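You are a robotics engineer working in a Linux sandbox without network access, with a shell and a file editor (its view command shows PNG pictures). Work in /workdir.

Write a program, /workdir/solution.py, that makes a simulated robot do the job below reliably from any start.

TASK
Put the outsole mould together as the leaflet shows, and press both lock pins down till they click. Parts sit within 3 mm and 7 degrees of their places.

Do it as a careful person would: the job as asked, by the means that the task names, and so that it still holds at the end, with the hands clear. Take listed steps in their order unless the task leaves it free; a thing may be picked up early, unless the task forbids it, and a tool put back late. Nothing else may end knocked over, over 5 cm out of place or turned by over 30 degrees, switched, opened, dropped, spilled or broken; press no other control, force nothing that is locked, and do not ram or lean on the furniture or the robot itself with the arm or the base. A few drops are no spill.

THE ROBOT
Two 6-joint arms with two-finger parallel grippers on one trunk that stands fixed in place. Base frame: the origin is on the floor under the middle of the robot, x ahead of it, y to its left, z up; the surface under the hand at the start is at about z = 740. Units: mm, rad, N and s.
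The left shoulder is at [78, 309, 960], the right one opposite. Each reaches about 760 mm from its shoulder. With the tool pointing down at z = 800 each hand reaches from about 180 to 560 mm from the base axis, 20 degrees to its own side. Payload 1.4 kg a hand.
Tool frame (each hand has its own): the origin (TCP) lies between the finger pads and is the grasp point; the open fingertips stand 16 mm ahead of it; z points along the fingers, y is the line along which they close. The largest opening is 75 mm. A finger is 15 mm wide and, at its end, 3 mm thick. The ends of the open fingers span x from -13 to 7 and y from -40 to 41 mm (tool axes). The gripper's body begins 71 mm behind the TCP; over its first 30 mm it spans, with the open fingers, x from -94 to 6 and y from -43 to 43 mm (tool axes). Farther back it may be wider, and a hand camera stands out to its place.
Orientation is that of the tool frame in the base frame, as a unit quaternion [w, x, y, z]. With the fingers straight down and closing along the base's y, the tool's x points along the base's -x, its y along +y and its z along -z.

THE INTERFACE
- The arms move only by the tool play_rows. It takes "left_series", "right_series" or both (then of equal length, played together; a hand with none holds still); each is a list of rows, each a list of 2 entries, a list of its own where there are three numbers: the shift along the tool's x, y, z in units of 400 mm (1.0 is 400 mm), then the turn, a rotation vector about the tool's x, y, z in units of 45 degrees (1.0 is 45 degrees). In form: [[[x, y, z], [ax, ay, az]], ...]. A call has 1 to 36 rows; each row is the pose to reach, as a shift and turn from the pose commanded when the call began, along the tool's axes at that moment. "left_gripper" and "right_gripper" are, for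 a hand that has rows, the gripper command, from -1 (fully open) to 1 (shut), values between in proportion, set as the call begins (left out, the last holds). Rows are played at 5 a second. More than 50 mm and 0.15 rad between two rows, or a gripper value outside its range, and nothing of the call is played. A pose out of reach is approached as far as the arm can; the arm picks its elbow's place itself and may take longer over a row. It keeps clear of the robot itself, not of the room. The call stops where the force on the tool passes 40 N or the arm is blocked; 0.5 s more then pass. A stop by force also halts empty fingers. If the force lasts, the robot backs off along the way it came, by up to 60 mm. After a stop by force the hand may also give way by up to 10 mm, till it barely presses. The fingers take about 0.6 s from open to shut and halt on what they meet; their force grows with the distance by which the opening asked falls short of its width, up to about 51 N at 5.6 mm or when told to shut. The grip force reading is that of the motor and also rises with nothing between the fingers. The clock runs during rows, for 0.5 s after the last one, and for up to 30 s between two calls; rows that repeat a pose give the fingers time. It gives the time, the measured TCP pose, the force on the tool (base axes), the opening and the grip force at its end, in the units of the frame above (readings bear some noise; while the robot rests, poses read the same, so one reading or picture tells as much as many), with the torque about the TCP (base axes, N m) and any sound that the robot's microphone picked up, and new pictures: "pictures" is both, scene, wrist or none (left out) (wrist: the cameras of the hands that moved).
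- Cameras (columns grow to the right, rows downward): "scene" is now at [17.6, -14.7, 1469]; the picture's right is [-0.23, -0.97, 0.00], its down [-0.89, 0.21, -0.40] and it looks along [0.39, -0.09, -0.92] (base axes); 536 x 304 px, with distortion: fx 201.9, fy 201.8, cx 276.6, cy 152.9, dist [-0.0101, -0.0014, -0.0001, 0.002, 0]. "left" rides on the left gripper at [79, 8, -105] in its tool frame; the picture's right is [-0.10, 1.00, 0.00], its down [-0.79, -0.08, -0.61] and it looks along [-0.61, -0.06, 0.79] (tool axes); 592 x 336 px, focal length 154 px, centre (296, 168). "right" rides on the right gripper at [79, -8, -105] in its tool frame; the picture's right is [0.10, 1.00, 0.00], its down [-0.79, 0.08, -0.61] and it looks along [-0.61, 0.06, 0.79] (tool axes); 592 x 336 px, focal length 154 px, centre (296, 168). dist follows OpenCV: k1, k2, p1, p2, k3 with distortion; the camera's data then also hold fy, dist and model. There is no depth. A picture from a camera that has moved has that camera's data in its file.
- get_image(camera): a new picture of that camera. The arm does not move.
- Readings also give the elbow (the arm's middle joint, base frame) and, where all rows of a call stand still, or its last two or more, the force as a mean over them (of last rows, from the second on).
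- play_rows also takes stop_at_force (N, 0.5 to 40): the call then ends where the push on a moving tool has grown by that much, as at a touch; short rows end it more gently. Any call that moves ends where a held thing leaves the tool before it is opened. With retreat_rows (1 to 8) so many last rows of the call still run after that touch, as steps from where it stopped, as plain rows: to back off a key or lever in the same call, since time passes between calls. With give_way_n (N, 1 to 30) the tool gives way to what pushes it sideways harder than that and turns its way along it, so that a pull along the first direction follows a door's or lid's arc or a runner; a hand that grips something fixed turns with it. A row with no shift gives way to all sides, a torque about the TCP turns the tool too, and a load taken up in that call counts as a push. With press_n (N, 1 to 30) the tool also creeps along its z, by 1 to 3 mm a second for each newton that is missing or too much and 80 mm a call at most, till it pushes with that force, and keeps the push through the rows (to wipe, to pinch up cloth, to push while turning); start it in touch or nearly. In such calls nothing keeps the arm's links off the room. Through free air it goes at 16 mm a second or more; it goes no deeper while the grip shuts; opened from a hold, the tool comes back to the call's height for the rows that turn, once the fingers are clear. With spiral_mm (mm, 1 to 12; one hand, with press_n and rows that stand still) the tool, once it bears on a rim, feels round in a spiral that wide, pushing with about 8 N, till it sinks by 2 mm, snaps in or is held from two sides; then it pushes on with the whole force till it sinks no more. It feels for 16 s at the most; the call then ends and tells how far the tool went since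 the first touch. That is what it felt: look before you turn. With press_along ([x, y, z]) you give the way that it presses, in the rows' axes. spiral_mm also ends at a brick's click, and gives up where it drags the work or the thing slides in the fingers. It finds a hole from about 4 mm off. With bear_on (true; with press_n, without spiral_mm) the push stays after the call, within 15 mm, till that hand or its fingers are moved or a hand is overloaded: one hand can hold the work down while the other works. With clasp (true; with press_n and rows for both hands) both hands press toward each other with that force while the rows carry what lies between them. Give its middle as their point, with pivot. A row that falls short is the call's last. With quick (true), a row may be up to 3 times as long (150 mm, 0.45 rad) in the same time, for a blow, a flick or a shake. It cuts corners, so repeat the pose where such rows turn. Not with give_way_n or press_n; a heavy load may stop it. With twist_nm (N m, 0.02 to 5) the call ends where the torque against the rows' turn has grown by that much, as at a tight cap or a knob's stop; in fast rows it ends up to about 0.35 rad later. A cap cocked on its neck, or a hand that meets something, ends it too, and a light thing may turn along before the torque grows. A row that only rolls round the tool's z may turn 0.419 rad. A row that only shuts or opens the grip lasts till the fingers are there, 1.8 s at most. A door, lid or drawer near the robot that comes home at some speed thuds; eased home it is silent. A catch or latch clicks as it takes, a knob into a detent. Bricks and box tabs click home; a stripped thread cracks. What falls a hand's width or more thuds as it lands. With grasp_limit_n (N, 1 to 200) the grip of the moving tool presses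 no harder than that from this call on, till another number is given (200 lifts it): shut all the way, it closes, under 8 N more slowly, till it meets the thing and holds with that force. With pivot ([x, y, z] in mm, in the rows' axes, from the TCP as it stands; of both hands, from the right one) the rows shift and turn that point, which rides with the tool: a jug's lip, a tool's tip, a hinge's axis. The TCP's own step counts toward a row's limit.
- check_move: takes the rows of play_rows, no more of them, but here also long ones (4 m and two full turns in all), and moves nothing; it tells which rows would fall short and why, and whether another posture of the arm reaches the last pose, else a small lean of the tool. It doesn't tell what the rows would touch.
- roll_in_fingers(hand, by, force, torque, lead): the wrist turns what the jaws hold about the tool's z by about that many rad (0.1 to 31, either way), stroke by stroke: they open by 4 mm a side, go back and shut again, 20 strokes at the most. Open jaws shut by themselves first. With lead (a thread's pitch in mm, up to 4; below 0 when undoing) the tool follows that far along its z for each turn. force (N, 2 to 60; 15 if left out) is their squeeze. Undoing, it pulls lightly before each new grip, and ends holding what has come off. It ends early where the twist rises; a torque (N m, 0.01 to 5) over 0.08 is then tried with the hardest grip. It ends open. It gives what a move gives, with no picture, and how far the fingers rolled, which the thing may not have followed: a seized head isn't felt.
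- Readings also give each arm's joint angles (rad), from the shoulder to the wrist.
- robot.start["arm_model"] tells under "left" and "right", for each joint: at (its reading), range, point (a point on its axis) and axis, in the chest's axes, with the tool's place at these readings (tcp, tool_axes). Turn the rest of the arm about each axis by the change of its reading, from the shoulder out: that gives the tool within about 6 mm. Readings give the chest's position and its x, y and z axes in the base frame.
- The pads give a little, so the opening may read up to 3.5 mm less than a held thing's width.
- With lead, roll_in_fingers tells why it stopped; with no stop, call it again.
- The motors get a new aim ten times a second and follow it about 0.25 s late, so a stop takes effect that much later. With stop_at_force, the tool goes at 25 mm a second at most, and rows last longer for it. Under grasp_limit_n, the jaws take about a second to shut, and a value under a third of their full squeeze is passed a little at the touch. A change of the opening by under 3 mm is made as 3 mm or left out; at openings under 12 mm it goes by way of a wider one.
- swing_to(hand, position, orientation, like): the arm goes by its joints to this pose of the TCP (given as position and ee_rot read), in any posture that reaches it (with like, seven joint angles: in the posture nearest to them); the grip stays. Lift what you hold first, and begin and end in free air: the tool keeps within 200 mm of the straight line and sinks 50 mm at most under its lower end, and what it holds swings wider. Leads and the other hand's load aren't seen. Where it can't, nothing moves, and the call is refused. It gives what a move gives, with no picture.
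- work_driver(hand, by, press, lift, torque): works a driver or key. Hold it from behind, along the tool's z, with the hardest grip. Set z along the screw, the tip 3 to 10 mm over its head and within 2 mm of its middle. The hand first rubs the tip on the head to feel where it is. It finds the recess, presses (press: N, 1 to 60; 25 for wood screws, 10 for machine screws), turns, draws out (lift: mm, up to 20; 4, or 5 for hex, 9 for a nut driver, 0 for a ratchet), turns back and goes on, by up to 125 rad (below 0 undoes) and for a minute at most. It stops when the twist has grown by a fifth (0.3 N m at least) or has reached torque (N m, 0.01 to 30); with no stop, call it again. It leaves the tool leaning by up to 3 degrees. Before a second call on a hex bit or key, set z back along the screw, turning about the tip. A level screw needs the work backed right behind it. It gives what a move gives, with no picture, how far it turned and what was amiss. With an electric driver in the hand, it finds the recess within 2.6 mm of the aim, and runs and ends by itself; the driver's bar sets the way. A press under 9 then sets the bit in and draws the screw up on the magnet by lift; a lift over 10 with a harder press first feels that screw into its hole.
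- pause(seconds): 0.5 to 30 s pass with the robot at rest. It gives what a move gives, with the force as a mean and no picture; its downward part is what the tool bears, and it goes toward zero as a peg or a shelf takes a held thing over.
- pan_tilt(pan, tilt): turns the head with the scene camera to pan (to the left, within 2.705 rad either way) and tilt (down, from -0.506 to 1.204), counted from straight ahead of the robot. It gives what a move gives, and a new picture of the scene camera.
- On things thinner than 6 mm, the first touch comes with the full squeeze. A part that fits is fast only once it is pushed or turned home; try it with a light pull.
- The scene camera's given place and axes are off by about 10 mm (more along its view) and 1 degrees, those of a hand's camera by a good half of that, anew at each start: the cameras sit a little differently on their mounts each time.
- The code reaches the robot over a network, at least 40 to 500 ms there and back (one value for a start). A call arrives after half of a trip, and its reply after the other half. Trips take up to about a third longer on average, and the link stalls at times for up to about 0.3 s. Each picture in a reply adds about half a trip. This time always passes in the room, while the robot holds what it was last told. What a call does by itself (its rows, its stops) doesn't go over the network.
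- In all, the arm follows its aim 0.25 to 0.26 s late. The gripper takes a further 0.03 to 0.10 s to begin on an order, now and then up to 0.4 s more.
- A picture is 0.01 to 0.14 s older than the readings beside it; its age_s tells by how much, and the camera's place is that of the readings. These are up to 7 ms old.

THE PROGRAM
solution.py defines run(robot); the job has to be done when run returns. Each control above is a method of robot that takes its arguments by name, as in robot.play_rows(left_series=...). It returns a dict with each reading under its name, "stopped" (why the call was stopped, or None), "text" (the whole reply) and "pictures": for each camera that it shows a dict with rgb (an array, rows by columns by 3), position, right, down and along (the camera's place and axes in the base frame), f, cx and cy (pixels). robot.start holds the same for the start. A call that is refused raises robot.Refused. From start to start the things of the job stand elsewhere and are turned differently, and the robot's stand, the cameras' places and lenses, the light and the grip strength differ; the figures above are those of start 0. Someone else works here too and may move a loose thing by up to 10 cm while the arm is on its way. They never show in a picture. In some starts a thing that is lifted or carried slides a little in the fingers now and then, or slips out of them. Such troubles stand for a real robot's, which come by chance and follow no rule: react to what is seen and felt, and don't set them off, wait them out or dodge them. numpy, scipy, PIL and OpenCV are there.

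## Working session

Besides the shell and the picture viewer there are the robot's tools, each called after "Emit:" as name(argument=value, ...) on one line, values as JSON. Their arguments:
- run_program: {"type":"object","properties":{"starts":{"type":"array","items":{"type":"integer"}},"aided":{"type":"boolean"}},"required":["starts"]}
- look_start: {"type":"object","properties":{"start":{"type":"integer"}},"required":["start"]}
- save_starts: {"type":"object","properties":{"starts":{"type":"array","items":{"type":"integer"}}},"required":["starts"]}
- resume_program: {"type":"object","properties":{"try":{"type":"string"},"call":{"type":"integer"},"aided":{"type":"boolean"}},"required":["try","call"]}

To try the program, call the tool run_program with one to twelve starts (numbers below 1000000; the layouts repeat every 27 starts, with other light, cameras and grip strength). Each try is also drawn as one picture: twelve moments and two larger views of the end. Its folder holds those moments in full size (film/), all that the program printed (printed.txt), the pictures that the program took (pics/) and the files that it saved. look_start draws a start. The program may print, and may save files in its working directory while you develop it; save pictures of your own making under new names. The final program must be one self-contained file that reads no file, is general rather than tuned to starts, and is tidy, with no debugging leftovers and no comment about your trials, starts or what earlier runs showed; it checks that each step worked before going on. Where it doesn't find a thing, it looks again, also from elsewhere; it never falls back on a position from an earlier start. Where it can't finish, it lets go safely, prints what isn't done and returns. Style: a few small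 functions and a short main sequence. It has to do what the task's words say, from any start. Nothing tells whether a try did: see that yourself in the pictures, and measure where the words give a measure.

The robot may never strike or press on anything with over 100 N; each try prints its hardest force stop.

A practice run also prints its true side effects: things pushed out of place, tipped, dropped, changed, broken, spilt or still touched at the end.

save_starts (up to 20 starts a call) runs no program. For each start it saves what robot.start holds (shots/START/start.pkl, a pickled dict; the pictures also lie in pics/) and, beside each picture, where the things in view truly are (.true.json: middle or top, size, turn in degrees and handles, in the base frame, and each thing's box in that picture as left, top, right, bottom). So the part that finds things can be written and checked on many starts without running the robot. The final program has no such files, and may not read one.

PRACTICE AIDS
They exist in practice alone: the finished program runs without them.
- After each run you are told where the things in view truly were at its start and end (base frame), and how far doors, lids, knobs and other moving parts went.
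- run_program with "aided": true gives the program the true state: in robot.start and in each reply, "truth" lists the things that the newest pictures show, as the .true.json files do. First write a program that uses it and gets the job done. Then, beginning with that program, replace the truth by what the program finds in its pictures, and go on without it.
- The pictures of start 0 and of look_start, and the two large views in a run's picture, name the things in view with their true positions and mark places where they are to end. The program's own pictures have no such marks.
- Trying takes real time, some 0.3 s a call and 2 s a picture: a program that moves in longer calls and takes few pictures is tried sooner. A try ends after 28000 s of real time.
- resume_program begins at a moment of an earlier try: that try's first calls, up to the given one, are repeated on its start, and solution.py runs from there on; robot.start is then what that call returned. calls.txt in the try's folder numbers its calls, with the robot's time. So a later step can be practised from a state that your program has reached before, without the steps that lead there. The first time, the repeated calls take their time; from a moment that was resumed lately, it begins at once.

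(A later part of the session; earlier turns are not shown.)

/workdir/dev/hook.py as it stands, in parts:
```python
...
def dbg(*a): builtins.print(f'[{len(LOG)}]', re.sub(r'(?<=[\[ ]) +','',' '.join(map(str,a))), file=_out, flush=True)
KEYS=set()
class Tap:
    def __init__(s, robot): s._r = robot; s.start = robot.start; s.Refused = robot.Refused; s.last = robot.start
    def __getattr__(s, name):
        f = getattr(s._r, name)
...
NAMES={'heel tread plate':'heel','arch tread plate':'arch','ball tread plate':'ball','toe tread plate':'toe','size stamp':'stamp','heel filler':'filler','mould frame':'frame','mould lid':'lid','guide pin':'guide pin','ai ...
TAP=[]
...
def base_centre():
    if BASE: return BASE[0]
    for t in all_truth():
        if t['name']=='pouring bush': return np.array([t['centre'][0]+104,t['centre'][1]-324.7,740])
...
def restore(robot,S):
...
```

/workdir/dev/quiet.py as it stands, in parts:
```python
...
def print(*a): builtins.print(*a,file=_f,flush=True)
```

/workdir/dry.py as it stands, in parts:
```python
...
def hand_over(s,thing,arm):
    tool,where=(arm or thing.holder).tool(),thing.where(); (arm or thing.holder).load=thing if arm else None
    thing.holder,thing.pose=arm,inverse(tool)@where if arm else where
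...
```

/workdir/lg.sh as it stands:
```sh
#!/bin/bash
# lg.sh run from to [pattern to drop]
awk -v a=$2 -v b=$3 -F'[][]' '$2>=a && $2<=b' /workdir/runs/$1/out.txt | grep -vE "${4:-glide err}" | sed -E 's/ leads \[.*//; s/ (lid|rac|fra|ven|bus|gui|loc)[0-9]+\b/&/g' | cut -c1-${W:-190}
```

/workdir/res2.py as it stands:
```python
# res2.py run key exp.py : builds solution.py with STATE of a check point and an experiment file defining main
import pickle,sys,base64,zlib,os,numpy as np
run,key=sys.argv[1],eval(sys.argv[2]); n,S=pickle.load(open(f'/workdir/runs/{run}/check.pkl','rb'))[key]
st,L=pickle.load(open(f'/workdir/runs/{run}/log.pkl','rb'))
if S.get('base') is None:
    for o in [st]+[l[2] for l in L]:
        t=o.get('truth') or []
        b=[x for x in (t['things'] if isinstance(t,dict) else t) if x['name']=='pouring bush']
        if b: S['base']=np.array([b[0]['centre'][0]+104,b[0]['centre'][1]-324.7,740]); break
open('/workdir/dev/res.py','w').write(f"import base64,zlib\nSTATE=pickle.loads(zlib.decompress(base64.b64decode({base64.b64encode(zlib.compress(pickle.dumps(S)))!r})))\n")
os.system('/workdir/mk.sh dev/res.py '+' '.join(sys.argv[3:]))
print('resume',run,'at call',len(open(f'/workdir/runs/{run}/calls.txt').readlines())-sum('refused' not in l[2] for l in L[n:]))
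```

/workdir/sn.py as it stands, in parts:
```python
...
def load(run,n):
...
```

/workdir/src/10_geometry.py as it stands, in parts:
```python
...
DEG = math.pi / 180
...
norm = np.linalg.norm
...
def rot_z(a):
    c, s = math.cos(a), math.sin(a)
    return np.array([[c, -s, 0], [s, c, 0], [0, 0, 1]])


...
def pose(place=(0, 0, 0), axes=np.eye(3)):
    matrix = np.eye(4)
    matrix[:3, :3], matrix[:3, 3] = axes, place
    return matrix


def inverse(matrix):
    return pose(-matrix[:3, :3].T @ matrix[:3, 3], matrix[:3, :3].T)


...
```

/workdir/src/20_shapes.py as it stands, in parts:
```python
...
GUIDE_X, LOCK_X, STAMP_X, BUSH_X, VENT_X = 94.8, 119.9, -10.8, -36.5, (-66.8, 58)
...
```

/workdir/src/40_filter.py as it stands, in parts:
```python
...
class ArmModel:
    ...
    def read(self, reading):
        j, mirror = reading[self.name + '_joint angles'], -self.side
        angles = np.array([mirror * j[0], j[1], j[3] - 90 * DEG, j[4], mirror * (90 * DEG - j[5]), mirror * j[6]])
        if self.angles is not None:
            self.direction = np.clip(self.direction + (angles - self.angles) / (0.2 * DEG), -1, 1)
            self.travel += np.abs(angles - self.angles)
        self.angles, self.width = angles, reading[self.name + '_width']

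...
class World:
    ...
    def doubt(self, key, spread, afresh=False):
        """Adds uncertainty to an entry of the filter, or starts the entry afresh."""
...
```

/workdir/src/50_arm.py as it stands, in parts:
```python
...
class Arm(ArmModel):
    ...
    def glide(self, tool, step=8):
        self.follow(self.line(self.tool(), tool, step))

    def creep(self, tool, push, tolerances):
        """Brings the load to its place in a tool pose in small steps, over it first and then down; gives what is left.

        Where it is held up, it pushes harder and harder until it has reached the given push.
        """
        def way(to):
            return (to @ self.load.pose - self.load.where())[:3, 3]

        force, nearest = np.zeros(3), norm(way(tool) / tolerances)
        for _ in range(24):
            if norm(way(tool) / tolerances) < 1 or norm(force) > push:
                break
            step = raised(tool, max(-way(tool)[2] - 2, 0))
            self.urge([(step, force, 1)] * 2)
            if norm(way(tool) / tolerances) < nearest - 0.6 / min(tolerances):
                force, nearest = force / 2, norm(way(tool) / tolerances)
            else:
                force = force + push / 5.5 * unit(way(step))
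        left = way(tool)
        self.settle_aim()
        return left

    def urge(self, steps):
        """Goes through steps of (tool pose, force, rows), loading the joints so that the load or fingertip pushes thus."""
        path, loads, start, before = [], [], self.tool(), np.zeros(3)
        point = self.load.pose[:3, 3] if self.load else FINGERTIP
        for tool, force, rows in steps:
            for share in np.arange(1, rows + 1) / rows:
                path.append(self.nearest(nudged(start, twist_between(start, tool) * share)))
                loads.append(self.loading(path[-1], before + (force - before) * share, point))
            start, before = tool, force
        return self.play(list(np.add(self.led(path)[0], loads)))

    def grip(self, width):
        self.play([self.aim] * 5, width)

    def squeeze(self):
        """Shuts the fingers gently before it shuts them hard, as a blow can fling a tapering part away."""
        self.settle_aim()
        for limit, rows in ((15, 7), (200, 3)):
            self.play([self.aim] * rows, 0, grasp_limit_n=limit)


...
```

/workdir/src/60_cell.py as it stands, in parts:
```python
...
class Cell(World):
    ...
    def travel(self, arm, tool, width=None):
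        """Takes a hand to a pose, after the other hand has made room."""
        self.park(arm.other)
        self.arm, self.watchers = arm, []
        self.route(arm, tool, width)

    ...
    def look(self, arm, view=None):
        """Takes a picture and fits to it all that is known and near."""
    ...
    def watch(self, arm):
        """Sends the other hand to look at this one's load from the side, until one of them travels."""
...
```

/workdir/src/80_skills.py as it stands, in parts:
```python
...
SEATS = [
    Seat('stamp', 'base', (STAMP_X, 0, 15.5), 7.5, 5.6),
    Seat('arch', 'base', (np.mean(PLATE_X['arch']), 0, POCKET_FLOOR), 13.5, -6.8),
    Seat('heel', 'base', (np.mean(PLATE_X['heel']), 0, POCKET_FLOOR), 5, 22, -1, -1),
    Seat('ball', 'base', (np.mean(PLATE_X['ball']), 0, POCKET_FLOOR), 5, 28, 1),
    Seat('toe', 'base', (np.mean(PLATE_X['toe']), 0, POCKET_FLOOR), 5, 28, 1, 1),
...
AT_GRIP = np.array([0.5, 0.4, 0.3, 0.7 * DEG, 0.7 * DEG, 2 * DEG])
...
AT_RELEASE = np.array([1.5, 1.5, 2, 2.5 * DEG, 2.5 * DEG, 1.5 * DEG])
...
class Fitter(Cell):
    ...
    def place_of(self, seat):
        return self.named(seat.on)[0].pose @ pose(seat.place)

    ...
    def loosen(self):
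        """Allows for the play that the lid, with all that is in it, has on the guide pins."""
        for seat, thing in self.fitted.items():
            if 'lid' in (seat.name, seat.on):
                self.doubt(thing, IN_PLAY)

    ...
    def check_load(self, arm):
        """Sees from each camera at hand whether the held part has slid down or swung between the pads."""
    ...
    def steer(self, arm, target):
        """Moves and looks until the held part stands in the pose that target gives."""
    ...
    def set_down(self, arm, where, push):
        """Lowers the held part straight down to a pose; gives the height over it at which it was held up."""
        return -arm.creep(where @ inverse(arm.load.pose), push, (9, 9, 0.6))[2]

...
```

```bash
cd /workdir && python3 an.py 058_start2; W=330 ./lg.sh 058_start2 0 240 "look|glide err"
```

```text
## 058_start2
V(39,3,65)t90y-113 G(94,-0,40)t0 L(120,-0,36)t1  | 52:14 lock pin lc8w20p-35/56 slid@69 slid@73 slid@87 G(-94,0,40)t0 L(-119,2,41)t3  (snap) pressed@142 True  V(39,3,65)t90y-113 G(94,-0,40)t0 L(119,-0,16)t0  (snap) pressed@162 True  G(-94,0,40)t0 L(-119,0,16)t1  | 162:mend UNSEATED@172 | 172:11 vent DRAG@191 DRAG@200 DRAG@210 DRAG@221 DRAG@248 DRAG@261 lc9w13p50/-35 <276 the vent is not where it was> DRAG@281 <290 the vent is not in its place> ~~~~~~~~^^^^^^ File "solution.py", line 1982, in <lambda> old=getattr(cls,name); setattr(cls,name,lambda s,*a,**k:f(old,s,*a,**k)) ~^^^^^^^^^^^^^^ File "solution.py", line 2065, in _ CHECK[SEATS.index(seat)]=(len(LOG),state(s)); dbg('=====',SEATS.index(seat),seat.name,'t',TAP[0].las ~~~^^^^^^^^ File "solution.py", line 1876, in fit raise Trouble(f'the {seat.name} is not in its place') <run_path>.Trouble: the vent is not in its place 
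[0] == thread
[2] == watch [(array([201., -89., 156.]), 49, 261, 88, 60)]
[9]  creep 4 [-0.3 -0.5 -0.4] lock pin [119.1 0.2 62.6] up [0.1 0.3] yaw 45.0 err [-2.1 0.3 0.6] V(57,-0,60)t0y-150 G(93,-0,40)t1 L(121,-0,63)t1 -0.9,-1.3,61 1.4,2.2,65 -0.3,-0.5,63
[13]  creep 1 [0.1 -0.5 -1.1] lock pin [119.4 -0.6 60.5] up [0.1 0.3] yaw 44.9 err [-0.8 -0.5 -0.5] V(57,-0,60)t0y-150 G(93,-0,40)t1 L(120,-0,62)t1 
[15] == steered lock pin [119.4 -0.5 60.3] up [0.2 0.4] yaw 45.0 err [-0.7 -0.3 -0.7] V(57,-0,60)t0y-150 G(93,-0,40)t1 L(120,-0,62)t1 
[21]  creep 6 [-1.9 -0.3 -0.5] lock pin [118.5 0.3 50.8] up [0. 0.1] yaw 45.1 err [-0.8 -0.6 -1.2] V(57,-0,60)t0y-150 G(93,-0,40)t2 L(119,1,53)t1 0.4,0.1,60 -1.0,-1.9,56F0.5 -1.5,-2.4,52 -1.3,-2.2,50 -1.9,-0.3,50
[25]  creep 3 [-0.5 0.1 -0.8] lock pin [118.7 -0.2 47. ] up [0.3 0.1] yaw 45.2 err [-0.4 -1.1 -2. ] V(57,-0,60)t0y-150 G(93,-0,40)t2 L(119,1,50)t1 -1.1,0.0,48 -0.5,0.1,48
[27] == steered lock pin [119. 0.8 47.9] up [-0.4 -0.3] yaw 45.4 err [-0.4 -0.4 -1.1] V(57,-0,60)t0y-150 G(93,-0,40)t2 L(119,1,50)t1 
[44]  creep 17 [-0.3 -0.9 0.1] lock pin [119.3 -0.4 34.5] up [0.1 0.1] yaw 45.0 err [-0.9 -0.4 -0.5] V(39,3,65)t90y-113 G(94,-0,40)t0 L(120,-0,36)t1 -0.8,0.3,46 -1.0,-0.4,42 -1.3,-0.6,41 -1.2,-0.4,41 -0.3,-1.4,40F1.3 -0.4,-1.3,40F0.6 -0.5,-0.9,40F1.9 -0.6,-0.8,40F3.1 -0.9,-1.2,37F4.4 -0.9,-1.2,37F2.2 -0.7,-1.1,36F3.5 -0.5,-0.8,3
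[44] == caught lock pin [119.3 -0.4 34.5] up [0.1 0.1] yaw 45.0 err [-0.9 -0.4 -0.5] V(39,3,65)t90y-113 G(94,-0,40)t0 L(120,-0,36)t1 
[45]  grip 26.6 moved [0.1 -0.1 -0. ] w 26.8 T [110.8 -10.2 90.2]
[52] == seated True lock pin [119.1 -0.1 34.8] yaw 45.2 up [0.7 -0.6] true err [-0.8 -0.4 -0.2] yaw 210 tilt 1
[52] ===== 14 lock pin t 1602.5
[54]  recognise [-210. -162. 0.] lock pin@-179:0.79 lock pin@-3:0.49 lock pin@92:0.34 -> lock pin [-209. -216.6 10.1] yaw 90.0 up [0. 57.3] true err [-0.3 -0.6 0. ] yaw 181 tilt 90
[54] == plan lock pin [-211.3 -215.7 10.1] yaw -123.7 up [1.4 57.3] true err [-1.9 0.3 0. ] yaw 181 tilt 90 | l c7.7 w20 p-35/56 y89/74 o32 tilt0.00 -> lock pin [-120. 1. 36.] 0.1s
[66]  grip 0 moved [-0. -0.7 -0.8] w 18.4 T [-209.9 -151.5 19.7]
[69] == slid [-3.7 0.4 4.7] [-1.2 -6. 1.1] lock pin [-212.2 -217.5 33.8] up [2. 56.9] yaw 95.8 err [-1.4 0.3 -1.9]
[69] == thread
[71] == watch [(array([-6., -41., 158.]), 50, 263, 85, 60)]
[73] == slid [3.1 0.2 -4.1] [0.1 3.7 0.4] lock pin [-122.9 -6.9 80.9] up [1.4 3. ] yaw 74.6 err [-1.5 -1.2 0.8]
[75]  creep 1 [-0.3 -0.1 0.4] lock pin [-120.2 0.2 63.9] up [0.3 -0.9] yaw 74.8 err [-1.3 -0.2 1.9] G(-94,0,40)t0 L(-119,0,63)t2 
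[77] == steered lock pin [-120.1 -1.1 62.7] up [0.5 -0.3] yaw 74.6 err [-1.1 -1.2 0.7] G(-94,0,40)t0 L(-119,0,63)t2 
[83]  creep 6 [0.2 -0.8 -0.4] lock pin [-119.6 -1.2 50.2] up [0.2 -0.7] yaw 74.8 err [-1.8 -2.6 -0.8] G(-94,0,40)t0 L(-118,1,52)t1 -0.1,-0.9,61 -0.7,-2.7,56 -0.4,-1.3,53 -0.2,-1.5,50 0.2,-0.8,51
[85]  creep 1 [-0. -0.3 -1.5] lock pin [-120. -0.8 47.1] up [0.2 -0.7] yaw 74.9 err [-2.2 -2.2 0.1] G(-94,0,40)t0 L(-118,1,48)t1 
[87] == slid [-1.5 -0.1 2.1] [0.1 -2.4 -0.1] lock pin [-118.9 2.1 48. ] up [-0.6 -3.1] yaw 74.8 err [-1.5 -0.6 1. ]
[91]  creep 3 [0.4 0.5 0.5] lock pin [-119.1 0.9 49.8] up [-0.2 -1.1] yaw 74.8 err [-0.5 -0.7 0.8] G(-94,0,40)t0 L(-119,1,50)t3 0.6,1.0,50 0.4,0.5,49
[93] == steered lock pin [-120.2 -0.1 49.4] up [0.1 0.3] yaw 74.9 err [-1.4 -0.9 0.4] G(-94,0,40)t0 L(-119,1,50)t3 
[117]  creep 24 [0.7 0.8 3. ] lock pin [-119.5 3.1 39.8] up [-0.1 -1.8] yaw 74.6 err [-0.8 0.2 -0.2] G(-94,0,40)t0 L(-119,2,41)t3 -0.0,0.3,48 -0.3,0.9,47 0.1,0.8,47 0.1,-0.3,43F1.3 0.3,0.1,41F0.6 -0.1,-0.3,41 0.3,-0.3,40F1.5 -0.2,-0.2,40F0.8 0.1,-0.2,40F2.0 0.5,-0.2,40F3.3 0.5,-0.9,39F4.6 -0.0,-0.5,39F2.3 -0.1,-0.4,39F3.5 0.6,-0
[117] == caught lock pin [-119.5 3.1 39.8] up [-0.1 -1.8] yaw 74.6 err [-0.8 0.2 -0.2] G(-94,0,40)t0 L(-119,2,41)t3 
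[118]  grip 26.4 moved [0.2 -0. -0. ] w 26.4 T [-121.6 -6.6 104.6]
[125] == seated True lock pin [-119.5 0.6 43.8] yaw 74.0 up [1. -0.9] true err [-0.3 -1.8 3.8] yaw 242 tilt 3
[125] ===== done lock pin [-119.5 0.6 43.8] yaw 74.0 up [1. -0.9] true err [-0.3 -1.8 3.8] yaw 242 tilt 3
[125] == press lock pin [119.3 -0.2 34.7] yaw 45.2 up [0.5 -0.3] true err [-0.7 -0.4 -0.3] yaw 210 tilt 1
[132]  urge lag [2.2 3.3 4.7] [0.7 -0.6 0.1] F [1.6 2.5 2.8] T [122.1 2.2 115.8] V(39,3,65)t90y-113 G(94,-0,40)t0 L(121,1,36)t5 
[133]  urge lag [-1.6 -2.1 -0.8] [-0.7 0.3 -0.1] F [2. 2.3 2.4] T [118.3 -3.2 115. ] V(39,3,65)t90y-113 G(94,-0,40)t0 L(119,-1,35)t3 
[134]  urge lag [-0.4 -1.1 -1.7] [-0.2 -0.1 -0.1] F [3.8 5.6 8.6] T [119.5 -2.2 113.3] V(39,3,65)t90y-113 G(94,-0,40)t0 L(119,-0,34)t1 
[135]  urge lag [-1.4 -3.8 -1.7] [-0.9 0.3 0. ] F [-4.2 -3.6 7.6] T [118.6 -4.9 111.7] V(39,3,65)t90y-113 G(94,-0,40)t0 L(119,-1,34)t3 
[136]  urge lag [0.1 -1.3 -3.6] [-0.4 -0.1 0.1] F [0.2 1.4 12.8] T [120. -2.4 108.1] V(39,3,65)t90y-113 G(94,-0,40)t0 L(119,-0,31)t1 
[137]  urge lag [-2.1 -3.8 -13. ] [-1.4 0.6 0.2] F [-1.4 -2.2 12. ] T [117.9 -4.9 95.1] V(39,3,65)t90y-113 G(94,-0,40)t0 L(119,-1,19)t3 
[138] SOUND heard: snap
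[138]  urge lag [-0.9 -2.2 -3.9] [-0.6 -0. 0.1] F [1.2 1.6 17.5] T [119.1 -3.3 91.2] V(39,3,65)t90y-113 G(94,-0,40)t0 L(119,-0,16)t0 
[139]  urge lag [0.4 2.2 4. ] [0.6 -0.2 -0.1] F [-2.5 -3.6 3.4] T [119.5 -1. 95.2] V(39,3,65)t90y-113 G(94,-0,40)t0 L(119,-0,16)t0 
[142] == pressed True lock pin [119.4 0.1 14. ] yaw 44.7 up [-0.1 -0.6] true err [0. -0.2 -1. ] yaw 211 tilt 0 V(39,3,65)t90y-113 G(94,-0,40)t0 L(119,-0,16)t0 
[142] == press lock pin [-119.6 0.7 43.9] yaw 74.0 up [1. -0.9] true err [-0.3 -0.8 3.8] yaw 242 tilt 3
[150]  urge lag [0.3 -1.1 1.2] [-0.2 -0. -0.1] F [0.6 0.6 2.2] T [-117.9 3.5 119.4] G(-94,0,40)t0 L(-119,2,41)t3 
[151]  urge lag [-0.2 -0.6 -0.4] [-0.2 -0.1 0. ] F [-0.3 -3.9 1.7] T [-118.5 4. 119. ] G(-94,0,40)t0 L(-119,2,41)t3 
[152]  urge lag [0.2 -0.1 -1.7] [-0.2 -0.1 0.1] F [0.2 1. 6. ] T [-118. 4.5 117.3] G(-94,0,40)t0 L(-119,2,41)t4 
[153]  urge lag [0.9 -0.2 -0.1] [0.2 -0.3 0.2] F [1.1 0.6 7.5] T [-117.3 4.4 117.2] G(-94,0,40)t0 L(-118,2,41)t4 
[154]  urge lag [0.5 -5.6 -6.8] [-1.9 -0.1 0.1] F [-0.5 -3.1 8.8] T [-117.8 -1. 110.4] G(-94,0,40)t0 L(-118,-1,35)t2 
[155]  urge lag [0. -3.8 -1.4] [-1. -0.2 0.2] F [1.2 2.3 12.1] T [-118.2 0.7 109. ] G(-94,0,40)t0 L(-118,0,34)t1 
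[156]  urge lag [0.3 -1.5 -2.2] [-0.4 -0.4 0.3] F [0.2 1.2 19.7] T [-117.9 3.1 106.8] G(-94,0,40)t0 L(-119,1,33)t2 
[157]  urge lag [0.8 0.9 -0.6] [0.2 -0.5 0.1] F [-0.1 -0.2 22.8] T [-117.5 5.5 106.1] G(-94,1,40)t1 L(-119,2,33)t5 
[158] SOUND heard: snap
[158]  urge lag [0.1 -5.4 -15.6] [-1.8 -0.2 0. ] F [-1.3 -3.2 19. ] T [-118.1 -0.9 90.5] G(-94,0,40)t0 L(-119,0,17)t2 
[159]  urge lag [-0.3 1.2 2.8] [0.4 -0.1 -0. ] F [0.4 0.6 5. ] T [-118.5 0.3 93.4] G(-94,0,40)t0 L(-119,0,16)t2 
[162] == pressed True lock pin [-119.6 0.4 12.8] yaw 74.8 up [0.1 -0.3] true err [-0.8 0.3 -2.2] yaw 243 tilt 1 G(-94,0,40)t0 L(-119,0,16)t1 
[162] ===== mend
[164] == seated True bush [-36.5 -1.2 51.5] yaw 0.4 up [-0.1 -0.1] true err [-0.8 -0.3 1.5] yaw 14 tilt 0
[172] == seated False vent [55.9 -0.2 50.6] yaw -0.0 up [-0.1 -0.7] true err [16.6 -3.3 -4.4] yaw -23 tilt 90
[172] ===== 11 vent t 1824.5
[191]  recognise [-61. -198. 0.] vent@-19:0.74 vent@-148:0.57 vent@-1:0.50 -> vent [-55.5 -188.4 6.6] yaw -125.0 up [-32.9 -46.9] true err [-0.5 -0.6 -0.5] yaw -19 tilt 90
[191] == no plan vent [-57.9 -187.1 6.6] yaw 71.7 up [-21.5 -53.1] true err [-0.9 -0.4 -0.5] yaw -19 tilt 90
[191] == drag vent [-57.9 -187.1 6.6] yaw 71.7 up [-21.5 -53.1] true err [-0.9 -0.4 -0.5] yaw -19 tilt 90
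[196]  urge lag [-0.3 12.6 -6.7] [2.6 0.2 0. ] F [-1.6 -4.1 0.5] T [-38.2 -120.8 21.5] 
[198] == dragged vent [-33.1 -121.1 6.6] yaw 73.2 up [-20.9 -53.3] true err [25. 65.6 -0.4] yaw -20 tilt 90
[200]  recognise [-62. -199. 0.] vent@-153:0.76 vent@-0:0.67 vent@129:0.50 -> vent [-61.1 -183.8 6.6] yaw -95.0 up [-5. -57.1] true err [-0.3 2.3 -0.5] yaw -20 tilt 90
[200] == no plan vent [-59.3 -188.8 6.6] yaw 93.9 up [-16.7 -54.8] true err [-0.5 -2.4 -0.5] yaw -20 tilt 90
[200] == drag vent [-59.3 -188.8 6.6] yaw 93.9 up [-16.7 -54.8] true err [-0.5 -2.4 -0.5] yaw -20 tilt 90
[206]  urge lag [0.3 10.9 -7.2] [2.2 -0.2 -0. ] F [-1.1 -2.6 0.8] T [-38.7 -123.7 21. ] 
[208] == dragged vent [-34.9 -122.1 6.7] yaw -110.2 up [-17.8 -54.5] true err [22.7 66.4 -0.4] yaw -21 tilt 90
[210]  recognise [-61. -198. 0.] vent@163:0.85 vent@-39:0.50 vent@0:0.45 -> vent [-58.9 -189.4 6.6] yaw -110.0 up [-19.6 -53.8] true err [-1.6 -0.8 -0.5] yaw -21 tilt 90
[210] == no plan vent [-58. -188.7 6.6] yaw 73.8 up [-20.4 -53.5] true err [-0.8 -0. -0.5] yaw -21 tilt 90
[210] == drag vent [-58. -188.7 6.6] yaw 73.8 up [-20.4 -53.5] true err [-0.8 -0. -0.5] yaw -21 tilt 90
[215]  urge lag [-2.3 8.6 -7.6] [2.2 0.4 0.3] F [-1.1 -3.4 1.5] T [-40.8 -126.5 20.4] 
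[217] == dragged vent [-33.7 -122.8 6.5] yaw 70.6 up [-20.7 -53.4] true err [24.4 65.9 -0.5] yaw -22 tilt 90
[221]  recognise [-61. -201. 0.] vent@40:0.72 vent@-142:0.54 vent@-41:0.48 -> vent [-56. -191.5 6.6] yaw -125.0 up [-32.9 -46.9] true err [-0.1 -1.7 -0.5] yaw -22 tilt 90
[221] == no plan vent [-57.1 -190.6 6.6] yaw 67.8 up [-26. -51.1] true err [0.1 -1.5 -0.5] yaw -22 tilt 90
[221] == drag vent [-57.1 -190.6 6.6] yaw 67.8 up [-26. -51.1] true err [0.1 -1.5 -0.5] yaw -22 tilt 90
[228]  urge lag [-0.3 11.2 -5.4] [2. -0.1 0.6] F [-1.5 -3.3 0.5] T [-27.8 -130.3 22.8] 
[230] == dragged vent [-21.7 -129.5 6.6] yaw -148.0 up [-24.6 -51.7] true err [30.7 55.5 -0.4] yaw -22 tilt 90
```

```bash
cd /workdir && cat tl.py; python3 tl.py 058_start2 26 46 "vent|lid|frame|lock|guide|bush"
```

```text
# tl.py run from to names : true places call by call (mould frame)
import sys,pickle,numpy as np,re
run,a,b=sys.argv[1],int(sys.argv[2]),int(sys.argv[3]); pat=sys.argv[4]
st,LOG=pickle.load(open(f'runs/{run}/log.pkl','rb'))
def th(o):
    t=o.get('truth') or []
    return t['things'] if isinstance(t,dict) else t
B=None
for o in [st]+[l[2] for l in LOG]:
    for t in th(o):
        if t['name']=='pouring bush' and B is None: B=np.array([t['centre'][0]+104,t['centre'][1]-324.7,740])
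if B is None or len(sys.argv)>5:
    B=[v[1]['base'] for v in pickle.load(open(f'runs/{run}/check.pkl','rb')).values()][0]
for i in range(a,min(b,len(LOG))+1):
    n,kw,o=LOG[i-1]; s=''
    for t in th(o):
        if re.search(pat,t['name']):
            p=t['centre']-B; s+=f" {t['name'].split()[-1][:3] if 'pin' not in t['name'] and 'plate' not in t['name'] else t['name'][:3]}({-p[1]:.0f},{p[0]:.0f},{p[2]:.0f})y{t['yaw']+90:.0f}t{t['tilt']}"
    h='left' if 'left_series' in kw or kw.get('hand')=='left' else 'right'
    f=o.get(h+'_wrist_force',[0,0,0])
    print(i,n[:5],h[0],len(kw.get(h+'_series',[])),f"F({-f[1]:.0f},{f[0]:.0f},{f[2]:.0f})",o.get('heard') or '',s)
26 play_ r 1 F(0,-0,1)   fra(-289,-104,39)y0t0 lid(-289,-104,65)y0t0 ven(-231,-104,60)y-60t0 gui(-195,-104,40)y-34t2 bus(-325,-104,63)y15t0 loc(-169,-103,80)y211t1 loc(-497,-289,10)y181t90
27 play_ l 1 F(-0,0,0)   fra(-289,-104,39)y0t0 lid(-289,-104,65)y0t0 ven(-231,-104,60)y-60t0 gui(-195,-104,40)y-34t2 bus(-325,-104,63)y15t0 loc(-169,-103,80)y211t1 loc(-497,-289,10)y181t90
28 play_ l 2 F(-3,-3,0)   fra(-289,-104,39)y0t0 lid(-289,-104,65)y0t0 ven(-231,-104,60)y-60t0 gui(-195,-104,40)y-34t2 bus(-325,-104,63)y15t0 loc(-169,-104,77)y210t1 loc(-497,-289,10)y181t90
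29 play_ l 2 F(-2,-2,1)   fra(-288,-104,39)y0t0 lid(-288,-105,65)y0t0 ven(-256,-99,65)y-27t90 gui(-194,-104,40)y-33t1 bus(-324,-104,63)y14t0 loc(-169,-104,74)y210t1 loc(-497,-289,10)y181t90
30 play_ l 2 F(-4,-4,2)   fra(-288,-104,39)y0t0 lid(-288,-105,65)y0t0 ven(-249,-101,65)y-23t90 gui(-194,-104,40)y-33t0 bus(-324,-104,63)y14t0 loc(-169,-104,72)y210t1 loc(-497,-289,10)y181t90
31 play_ l 2 F(-1,-1,3)   fra(-288,-104,39)y0t0 lid(-288,-105,65)y0t0 ven(-249,-101,65)y-23t90 gui(-194,-104,40)y-33t0 bus(-324,-104,63)y14t0 loc(-169,-104,72)y210t1 loc(-497,-289,10)y181t90
32 play_ l 2 F(-1,0,4)   fra(-288,-104,39)y0t0 lid(-288,-105,65)y0t0 ven(-249,-101,65)y-23t90 gui(-194,-104,40)y-33t0 bus(-324,-104,63)y14t0 loc(-168,-104,72)y210t1 loc(-497,-289,10)y181t90
33 play_ l 2 F(-2,-2,4)   fra(-288,-104,39)y0t0 lid(-288,-105,65)y0t0 ven(-249,-101,65)y-23t90 gui(-194,-104,40)y-33t0 bus(-324,-104,63)y14t0 loc(-168,-104,72)y210t1 loc(-497,-289,10)y181t90
34 play_ l 2 F(-3,-2,4)   fra(-288,-104,39)y0t0 lid(-288,-105,65)y0t0 ven(-249,-101,65)y-23t90 gui(-194,-104,40)y-33t0 bus(-324,-104,63)y14t0 loc(-168,-104,71)y210t1 loc(-497,-289,10)y181t90
35 play_ l 2 F(-2,-3,5)   fra(-288,-104,39)y0t0 lid(-288,-105,65)y0t0 ven(-249,-101,65)y-23t90 gui(-194,-104,40)y-33t0 bus(-324,-104,63)y14t0 loc(-168,-104,71)y210t1 loc(-497,-289,10)y181t90
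36 play_ l 2 F(-1,-1,6)   fra(-288,-104,39)y0t0 lid(-288,-105,65)y0t0 ven(-249,-101,65)y-23t90 gui(-194,-104,40)y-33t0 bus(-324,-104,63)y14t0 loc(-169,-104,69)y210t1 loc(-497,-289,10)y181t90
37 play_ l 2 F(-2,-1,4)   fra(-288,-104,39)y0t0 lid(-288,-105,65)y0t0 ven(-249,-101,65)y-23t90 gui(-194,-104,40)y-33t0 bus(-324,-104,63)y14t0 loc(-168,-104,69)y210t1 loc(-497,-289,10)y181t90
38 play_ l 2 F(-2,-3,4)   fra(-288,-104,39)y0t0 lid(-288,-105,65)y0t0 ven(-249,-101,65)y-23t90 gui(-194,-104,40)y-33t0 bus(-324,-104,63)y14t0 loc(-168,-104,68)y210t1 loc(-497,-289,10)y181t90
39 play_ l 2 F(-2,-3,4)   fra(-288,-104,39)y0t0 lid(-288,-105,65)y0t0 ven(-249,-101,65)y-23t90 gui(-194,-104,40)y-33t0 bus(-324,-104,63)y14t0 loc(-168,-104,68)y210t1 loc(-497,-289,10)y181t90
40 play_ l 2 F(-3,-3,5)   fra(-288,-104,39)y0t0 lid(-288,-105,65)y0t0 ven(-249,-101,65)y-23t90 gui(-194,-104,40)y-33t0 bus(-324,-104,63)y14t0 loc(-168,-104,68)y210t1 loc(-497,-289,10)y181t90
41 play_ l 2 F(-2,-1,5)   fra(-288,-104,39)y0t0 lid(-288,-105,65)y0t0 ven(-249,-101,65)y-23t90 gui(-194,-104,40)y-33t0 bus(-324,-104,63)y14t0 loc(-168,-104,68)y210t1 loc(-497,-289,10)y181t90
42 play_ l 2 F(-3,-2,6)   fra(-288,-104,39)y0t0 lid(-288,-105,65)y0t0 ven(-249,-101,65)y-23t90 gui(-194,-104,40)y-33t0 bus(-324,-104,63)y14t0 loc(-168,-104,66)y210t1 loc(-497,-289,10)y181t90
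43 play_ l 2 F(-3,-2,3)   fra(-288,-104,39)y0t0 lid(-288,-105,65)y0t0 ven(-249,-101,65)y-23t90 gui(-194,-104,40)y-33t0 bus(-324,-104,63)y14t0 loc(-168,-104,66)y210t1 loc(-497,-289,10)y181t90
44 swing l 0 F(-1,-1,1)   fra(-288,-104,39)y0t0 lid(-288,-105,65)y0t0 ven(-249,-101,65)y-23t90 gui(-194,-104,40)y-33t0 bus(-324,-104,63)y14t0 loc(-168,-104,66)y210t1 loc(-497,-289,10)y181t90
45 play_ l 5 F(-0,1,-0)   fra(-288,-104,39)y0t0 lid(-288,-105,65)y0t0 ven(-249,-101,65)y-23t90 gui(-194,-104,40)y-33t0 bus(-324,-104,63)y14t0 loc(-168,-104,66)y210t1 loc(-497,-289,10)y181t90
46 play_ l 5 F(-0,-0,-2)   fra(-288,-104,39)y0t0 lid(-288,-105,65)y0t0 ven(-249,-101,65)y-23t90 gui(-194,-104,40)y-33t0 bus(-324,-104,63)y14t0 loc(-168,-104,66)y210t1 loc(-497,-289,10)y181t90
```

```bash
cd /workdir && cat > launch.py <<'E'
import sys,pickle,numpy as np,re,glob,os
def th(o):
    t=o.get('truth') or []
    return t['things'] if isinstance(t,dict) else t
for d in sorted(glob.glob('runs/*/log.pkl')):
    run=d.split('/')[1]
    if int(run[:3])<int(sys.argv[1]): continue
    if not os.path.exists(f'runs/{run}/check.pkl'): continue
    C=pickle.load(open(f'runs/{run}/check.pkl','rb'))
    Bs=[v[1].get('base') for v in C.values() if v[1].get('base') is not None]
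    if not Bs: continue
    B=Bs[-1]
    st,LOG=pickle.load(open(d,'rb'))
    state={}; pins={}; lastlid=None; out=[]; hist=[]
    for i,(n,kw,o) in enumerate(LOG,1):
        T=[(t['name'],np.array([-(t['centre']-B)[1],(t['centre']-B)[0],(t['centre']-B)[2]]),t['tilt'],t['yaw']) for t in th(o)]
        lid=[p for nm,p,tl,y in T if nm=='mould lid']
        if not lid or abs(lid[0][2]-65)>2: continue
        lp=[(np.round(p-(0,0,30)),tl) for nm,p,tl,y in T if nm=='lock pin' and abs(abs(p[0])-120)<8 and abs(p[1])<10]
        for hole in (58,-66.8,-36.5):
            v=[(p,tl) for nm,p,tl,y in T if nm==('air vent' if hole!=-36.5 else 'pouring bush') and np.linalg.norm(p[:2]-(hole,0))<(45) and p[2]<110]
            v=sorted(v,key=lambda x:np.linalg.norm(x[0][:2]-(hole,0)))
            seated=bool(v) and np.linalg.norm(v[0][0][:2]-(hole,0))<4 and v[0][0][2]<(61.5 if hole!=-36.5 else 64.5) and v[0][1]<8
            if seated: state[hole]=state.get(hole,0)+1
            else:
                if state.get(hole,0)>8 and (v or 'pictures' not in kw): 
                    out.append(f'  LAUNCH {hole} @{i} {n} -> {v and (np.round(v[0][0]),v[0][1])} pins {hist[-1][1]} -> {lp} lid {np.round(hist[-1][0])}->{np.round(lid[0])}')
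                    state[hole]=0
        for p,tl in lp:
            k=np.sign(p[0])
            if p[2]<43 and k not in pins and any(state.get(h,0)>8 for h in (58,-66.8)): pins[k]=i; out.append(f'  pin {k} taken @{i} seen {[h for h in state if state[h]>8]}')
        hist.append((lid[0],lp))
    if out: print(run); print('\n'.join(out))
    del st,LOG
E
python3 launch.py 30 2>&1 | cut -c1-250
```

```text
Traceback (most recent call last):
  File "/workdir/launch.py", line 16, in <module>
    T=[(t['name'],np.array([-(t['centre']-B)[1],(t['centre']-B)[0],(t['centre']-B)[2]]),t['tilt'],t['yaw']) for t in th(o)]
                                                                                        ~^^^^^^^^
KeyError: 'tilt'
```

```bash
cd /workdir && sed -i "s/t\['tilt'\],t\['yaw'\]) for t in th(o)\]/t.get('tilt',0),t.get('yaw',0)) for t in th(o) if 'centre' in t]/" launch.py && python3 launch.py 30 2>&1 | cut -c1-250
```

```text
031_start2
  LAUNCH 58 @264 play_rows -> [] pins [] -> [] lid [-2. -1. 65.]->[-2. -1. 65.]
  LAUNCH 58 @293 play_rows -> [] pins [] -> [] lid [-2. -2. 65.]->[-2. -2. 65.]
  LAUNCH -66.8 @295 play_rows -> [] pins [] -> [] lid [-2. -2. 65.]->[-2. -2. 65.]
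032_start2
  LAUNCH -66.8 @26 play_rows -> [] pins [] -> [] lid [-1. -2. 65.]->[-1. -2. 65.]
  LAUNCH 58 @28 play_rows -> [] pins [] -> [] lid [-1. -2. 65.]->[-1. -2. 65.]
  LAUNCH -66.8 @38 play_rows -> [] pins [] -> [(array([117.,  -3.,  71.]), 3)] lid [-1. -2. 65.]->[-1. -2. 65.]
  pin 1.0 taken @48 seen [58, -36.5]
  LAUNCH 58 @81 play_rows -> [] pins [(array([118.,  -2.,  26.]), 1)] -> [(array([119.,   0.,  26.]), 1)] lid [-1. -1. 65.]->[ 0.  0. 65.]
043_start2
  LAUNCH 58 @39 play_rows -> [] pins [] -> [] lid [-1. -2. 65.]->[-1. -2. 65.]
  LAUNCH 58 @70 play_rows -> [] pins [] -> [] lid [-1. -2. 65.]->[-1. -2. 65.]
  LAUNCH -66.8 @97 play_rows -> [] pins [] -> [] lid [-1. -2. 65.]->[-1. -2. 65.]
  LAUNCH -66.8 @109 play_rows -> [] pins [(array([116.,  -1.,  91.]), 1)] -> [(array([119.,  -2.,  73.]), 1)] lid [-1. -2. 65.]->[-1. -2. 65.]
  pin 1.0 taken @133 seen [58, -36.5]
  pin -1.0 taken @184 seen [58, -66.8, -36.5]
  LAUNCH -66.8 @201 play_rows -> [] pins [(array([119.,  -1.,  41.]), 2)] -> [(array([119.,  -1.,  41.]), 2)] lid [ 0.  0. 65.]->[ 0.  0. 65.]
044_start1
  pin 1.0 taken @623 seen [58, -66.8, -36.5]
  LAUNCH 58 @754 play_rows -> [] pins [(array([-116.,    6.,   46.]), 11), (array([119.,   0.,  35.]), 0)] -> [(array([-118.,    4.,   43.]), 9), (array([120.,   0.,  35.]), 1)] lid [ 1.  1. 66.]->[ 1.  1. 65.]
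  LAUNCH -66.8 @754 play_rows -> [] pins [(array([-116.,    6.,   46.]), 11), (array([119.,   0.,  35.]), 0)] -> [(array([-118.,    4.,   43.]), 9), (array([120.,   0.,  35.]), 1)] lid [ 1.  1. 66.]->[ 1.  1. 65.]
044_start5
  LAUNCH 58 @464 play_rows -> [] pins [] -> [] lid [ 0.  0. 65.]->[ 0.  0. 65.]
  LAUNCH 58 @489 play_rows -> [] pins [] -> [] lid [-1. -1. 65.]->[-1. -1. 65.]
  LAUNCH 58 @516 play_rows -> [] pins [] -> [] lid [ 0. -2. 65.]->[ 0. -2. 65.]
  LAUNCH -66.8 @543 play_rows -> [] pins [] -> [] lid [ 0. -2. 65.]->[ 0. -2. 65.]
  LAUNCH 58 @635 play_rows -> [] pins [(array([118.,   4.,  49.]), 6)] -> [(array([117.,   3.,  42.]), 6)] lid [ 1.  0. 65.]->[ 0. -1. 65.]
  pin 1.0 taken @635 seen [-66.8, -36.5]
  pin -1.0 taken @695 seen [-66.8, -36.5]
044_start6
  LAUNCH -66.8 @760 play_rows -> [] pins [] -> [] lid [-1. -2. 65.]->[-1. -2. 65.]
  pin 1.0 taken @832 seen [58, -36.5]
  pin -1.0 taken @928 seen [58, -66.8, -36.5]
045_start5
  pin 1.0 taken @65 seen [58, -66.8, -36.5]
050_start2
  LAUNCH 58 @601 play_rows -> [] pins [] -> [] lid [-1. -3. 65.]->[ 2. -1. 65.]
  LAUNCH -66.8 @650 play_rows -> [] pins [(array([122.,  -1.,  86.]), 1)] -> [(array([122.,  -1.,  67.]), 0)] lid [ 2. -1. 65.]->[ 2. -1. 65.]
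  pin 1.0 taken @809 seen [-66.8, -36.5]
  pin -1.0 taken @945 seen [-66.8, -36.5]
  LAUNCH -66.8 @1084 play_rows -> [] pins [(array([118.,  -2.,  36.]), 4), (array([-121.,   -2.,   41.]), 6)] -> [(array([118.,  -2.,  36.]), 4), (array([-121.,   -2.,   41.]), 6)] lid [-1. -2. 65.]->[-1. -2. 65.]
  LAUNCH -66.8 @1130 play_rows -> [] pins [(array([118.,  -2.,  36.]), 4), (array([-121.,   -2.,   41.]), 6)] -> [(array([118.,  -2.,  36.]), 4), (array([-121.,   -2.,   41.]), 6)] lid [-1. -2. 65.]->[-1. -2. 65.]
  LAUNCH -66.8 @1175 play_rows -> [] pins [(array([118.,  -2.,  36.]), 4), (array([-121.,   -2.,   41.]), 6)] -> [(array([118.,  -2.,  36.]), 4), (array([-121.,   -2.,   41.]), 6)] lid [-1. -2. 65.]->[-1. -2. 65.]
  LAUNCH -66.8 @1263 play_rows -> [] pins [(array([118.,  -2.,  36.]), 4), (array([-121.,   -2.,   41.]), 6)] -> [(array([118.,  -2.,  36.]), 4), (array([-121.,   -2.,   41.]), 6)] lid [-1. -2. 65.]->[-1. -2. 65.]
  LAUNCH -66.8 @1289 play_rows -> [] pins [(array([118.,  -2.,  36.]), 4), (array([-121.,   -2.,   41.]), 6)] -> [(array([118.,  -2.,  36.]), 4), (array([-121.,   -2.,   41.]), 6)] lid [-1. -2. 65.]->[-1. -2. 65.]
  LAUNCH -66.8 @1340 play_rows -> [] pins [(array([118.,  -2.,  36.]), 4), (array([-121.,   -2.,   41.]), 6)] -> [(array([118.,  -2.,  36.]), 4), (array([-121.,   -2.,   41.]), 6)] lid [-1. -2. 65.]->[-1. -2. 65.]
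050_start4
  LAUNCH 58 @651 play_rows -> (array([29., -5., 68.]), 180) pins [] -> [] lid [-1. -1. 65.]->[-2. -1. 65.]
  LAUNCH -66.8 @651 play_rows -> [] pins [] -> [] lid [-1. -1. 65.]->[-2. -1. 65.]
057_start2
  LAUNCH -66.8 @239 play_rows -> [] pins [(array([119.,  -2.,  84.]), 2)] -> [(array([122.,   0.,  65.]), 2)] lid [-1.  0. 65.]->[-1.  0. 65.]
  pin 1.0 taken @298 seen [-36.5, 58]
  pin -1.0 taken @369 seen [-36.5, 58, -66.8]
058_start2
  LAUNCH 58 @29 play_rows -> (array([32.,  5., 65.]), 90) pins [(array([119.,   0.,  47.]), 1)] -> [(array([119.,   0.,  44.]), 1)] lid [-1.  0. 65.]->[ 0. -1. 65.]
```

```bash
cd /workdir && cat > dev/x_take.py <<'E'
def tr():
    t=TAP[0].last.get('truth') or []; B=base_centre(); out=''
    for x in (t['things'] if isinstance(t,dict) else t):
        n=NAMES.get(x['name'])
        if n in('vent','lock pin','lid','frame','bush','guide pin'):
            p=rot_z(90*DEG)@(x['centre']-B)
            if p[2]>30 or n=='vent': out+=f"{n[:2]}({p[0]:.0f},{p[1]:.0f},{p[2]-30*(n=='lock pin'):.0f})t{x['tilt']}"+(f"y{x['yaw']:.0f} " if n in('vent','bush') else ' ')
    return out
FREE=1
def main(robot):
    c=restore(robot,STATE); a=c.arm; s=SEATS[13]; t=a.load; R=rot_z(45*DEG); rng=np.random.default_rng(1)
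    def st(d,tip): return pose((LOCK_X+d[0],d[1],tip),R)
    c.loosen(); c.travel(a,st((0,0),80)@inverse(t.pose)); c.watch(a); c.check_load(a)
    c.steer(a,lambda:pose((*c.place_of(s)[:2,3],63),R)); c.set_down(a,pose((*c.place_of(s)[:2,3],51),R),3)
    for k in range(14):
        d=rng.uniform(-1.2,1.2,2)
        c.loosen(); c.steer(a,lambda:st(d,49)); c.look(a.other); dbg('@@ before',k,np.round(d,1),tr())
        if FREE:
            p=t.pose.copy(); w=a.width; c.hand_over(t,None); a.grip(w+8); dbg('@@ after ',k,tr())
            z=[ (x['centre']-base_centre())[2]-30 for x in (lambda t:t['things'] if isinstance(t,dict) else t)(TAP[0].last['truth']) if x['name']=='lock pin']
            t.pose=st((0,0),max(z)); c.doubt(t,AT_RELEASE/2); c.look(a.other)
            a.glide(t.pose@inverse(p)); a.glide(t.pose@inverse(p)); a.squeeze(); c.hand_over(t,a); c.doubt(t,AT_GRIP*2); c.check_load(a)
        else:
            c.set_down(a,st(d,41),4); dbg('@@ after ',k,tr())
        a.creep(st((0,0),52)@inverse(t.pose),8,(9,9,1.5)); dbg('@@ lifted',k,tr())
E
python3 - <<'E'
import re
s=open('/workdir/src/50_arm.py').read()
print(s[s.index('def creep'):s.index('def urge')])
E
python3 res2.py 057_start2 "('thread',13)" dev/x_take.py
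```

```text
def creep(self, tool, push, tolerances):
        """Brings the load to its place in a tool pose in small steps, over it first and then down; gives what is left.

        Where it is held up, it pushes harder and harder until it has reached the given push.
        """
        def way(to):
            return (to @ self.load.pose - self.load.where())[:3, 3]

        force, nearest = np.zeros(3), norm(way(tool) / tolerances)
        for _ in range(24):
            if norm(way(tool) / tolerances) < 1 or norm(force) > push:
                break
            step = raised(tool, max(-way(tool)[2] - 2, 0))
            self.urge([(step, force, 1)] * 2)
            if norm(way(tool) / tolerances) < nearest - 0.6 / min(tolerances):
                force, nearest = force / 2, norm(way(tool) / tolerances)
            else:
                force = force + push / 5.5 * unit(way(step))
        left = way(tool)
        self.settle_aim()
        return left

    
resume 057_start2 at call 710
```

Emit:
resume_program(try="057_start2", call=710, aided=true)

```text
start 2: the program ran to its end; ended at 1922 s after 298 calls; force stops 0; side effects: md lock0 is still touched; picture: runs/059_start2/film.png
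truly, at the start (base frame, mm): heel tread plate middle [327.0, -238.0, 752.0], turned 88.0 degrees; arch tread plate middle [425.0, -214.0, 747.0], turned -75.0 degrees; ball tread plate middle [515.0, -224.0, 747.0], turned 112.0 degrees; toe tread plate middle [489.0, -101.0, 747.0], turned -133.0 degrees; size stamp middle [595.0, -74.0, 750.0], turned 149.0 degrees; heel filler middle [609.0, -196.0, 745.0], turned -7.0 degrees; mould frame middle [377.0, 0.0, 751.0], turned 79.0 degrees; mould lid middle [478.0, 348.0, 755.0], turned 1.0 degrees; guide pin middle [567.0, 435.0, 782.0], turned -90.0 degrees; air vent middle [353.0, 435.0, 776.0], turned -90.0 degrees; air vent middle [319.0, 435.0, 776.0], turned -90.0 degrees; pouring bush middle [393.0, 435.0, 779.0], turned -90.0 degrees; lock pin middle [274.0, 246.0, 750.0], turned 136.0 degrees; lock pin middle [550.0, 280.0, 750.0], turned 58.0 degrees; mould leaflet middle [731.0, 49.0, 873.0], turned -90.0 degrees
truly, at the end (base frame, mm): mould frame middle [497.0, 110.0, 779.0], turned -90.0 degrees; mould lid middle [497.0, 109.0, 805.0], turned -90.0 degrees; air vent middle [497.0, 51.0, 800.0], turned -150.0 degrees; guide pin middle [497.0, 16.0, 780.0], turned -124.0 degrees; pouring bush middle [497.0, 145.0, 803.0], turned -75.0 degrees; lock pin middle [496.0, -11.0, 822.0], turned 124.0 degrees; lock pin middle [312.0, 319.0, 750.0], turned 91.0 degrees; mould leaflet middle [731.0, 49.0, 873.0], turned -90.0 degrees
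```

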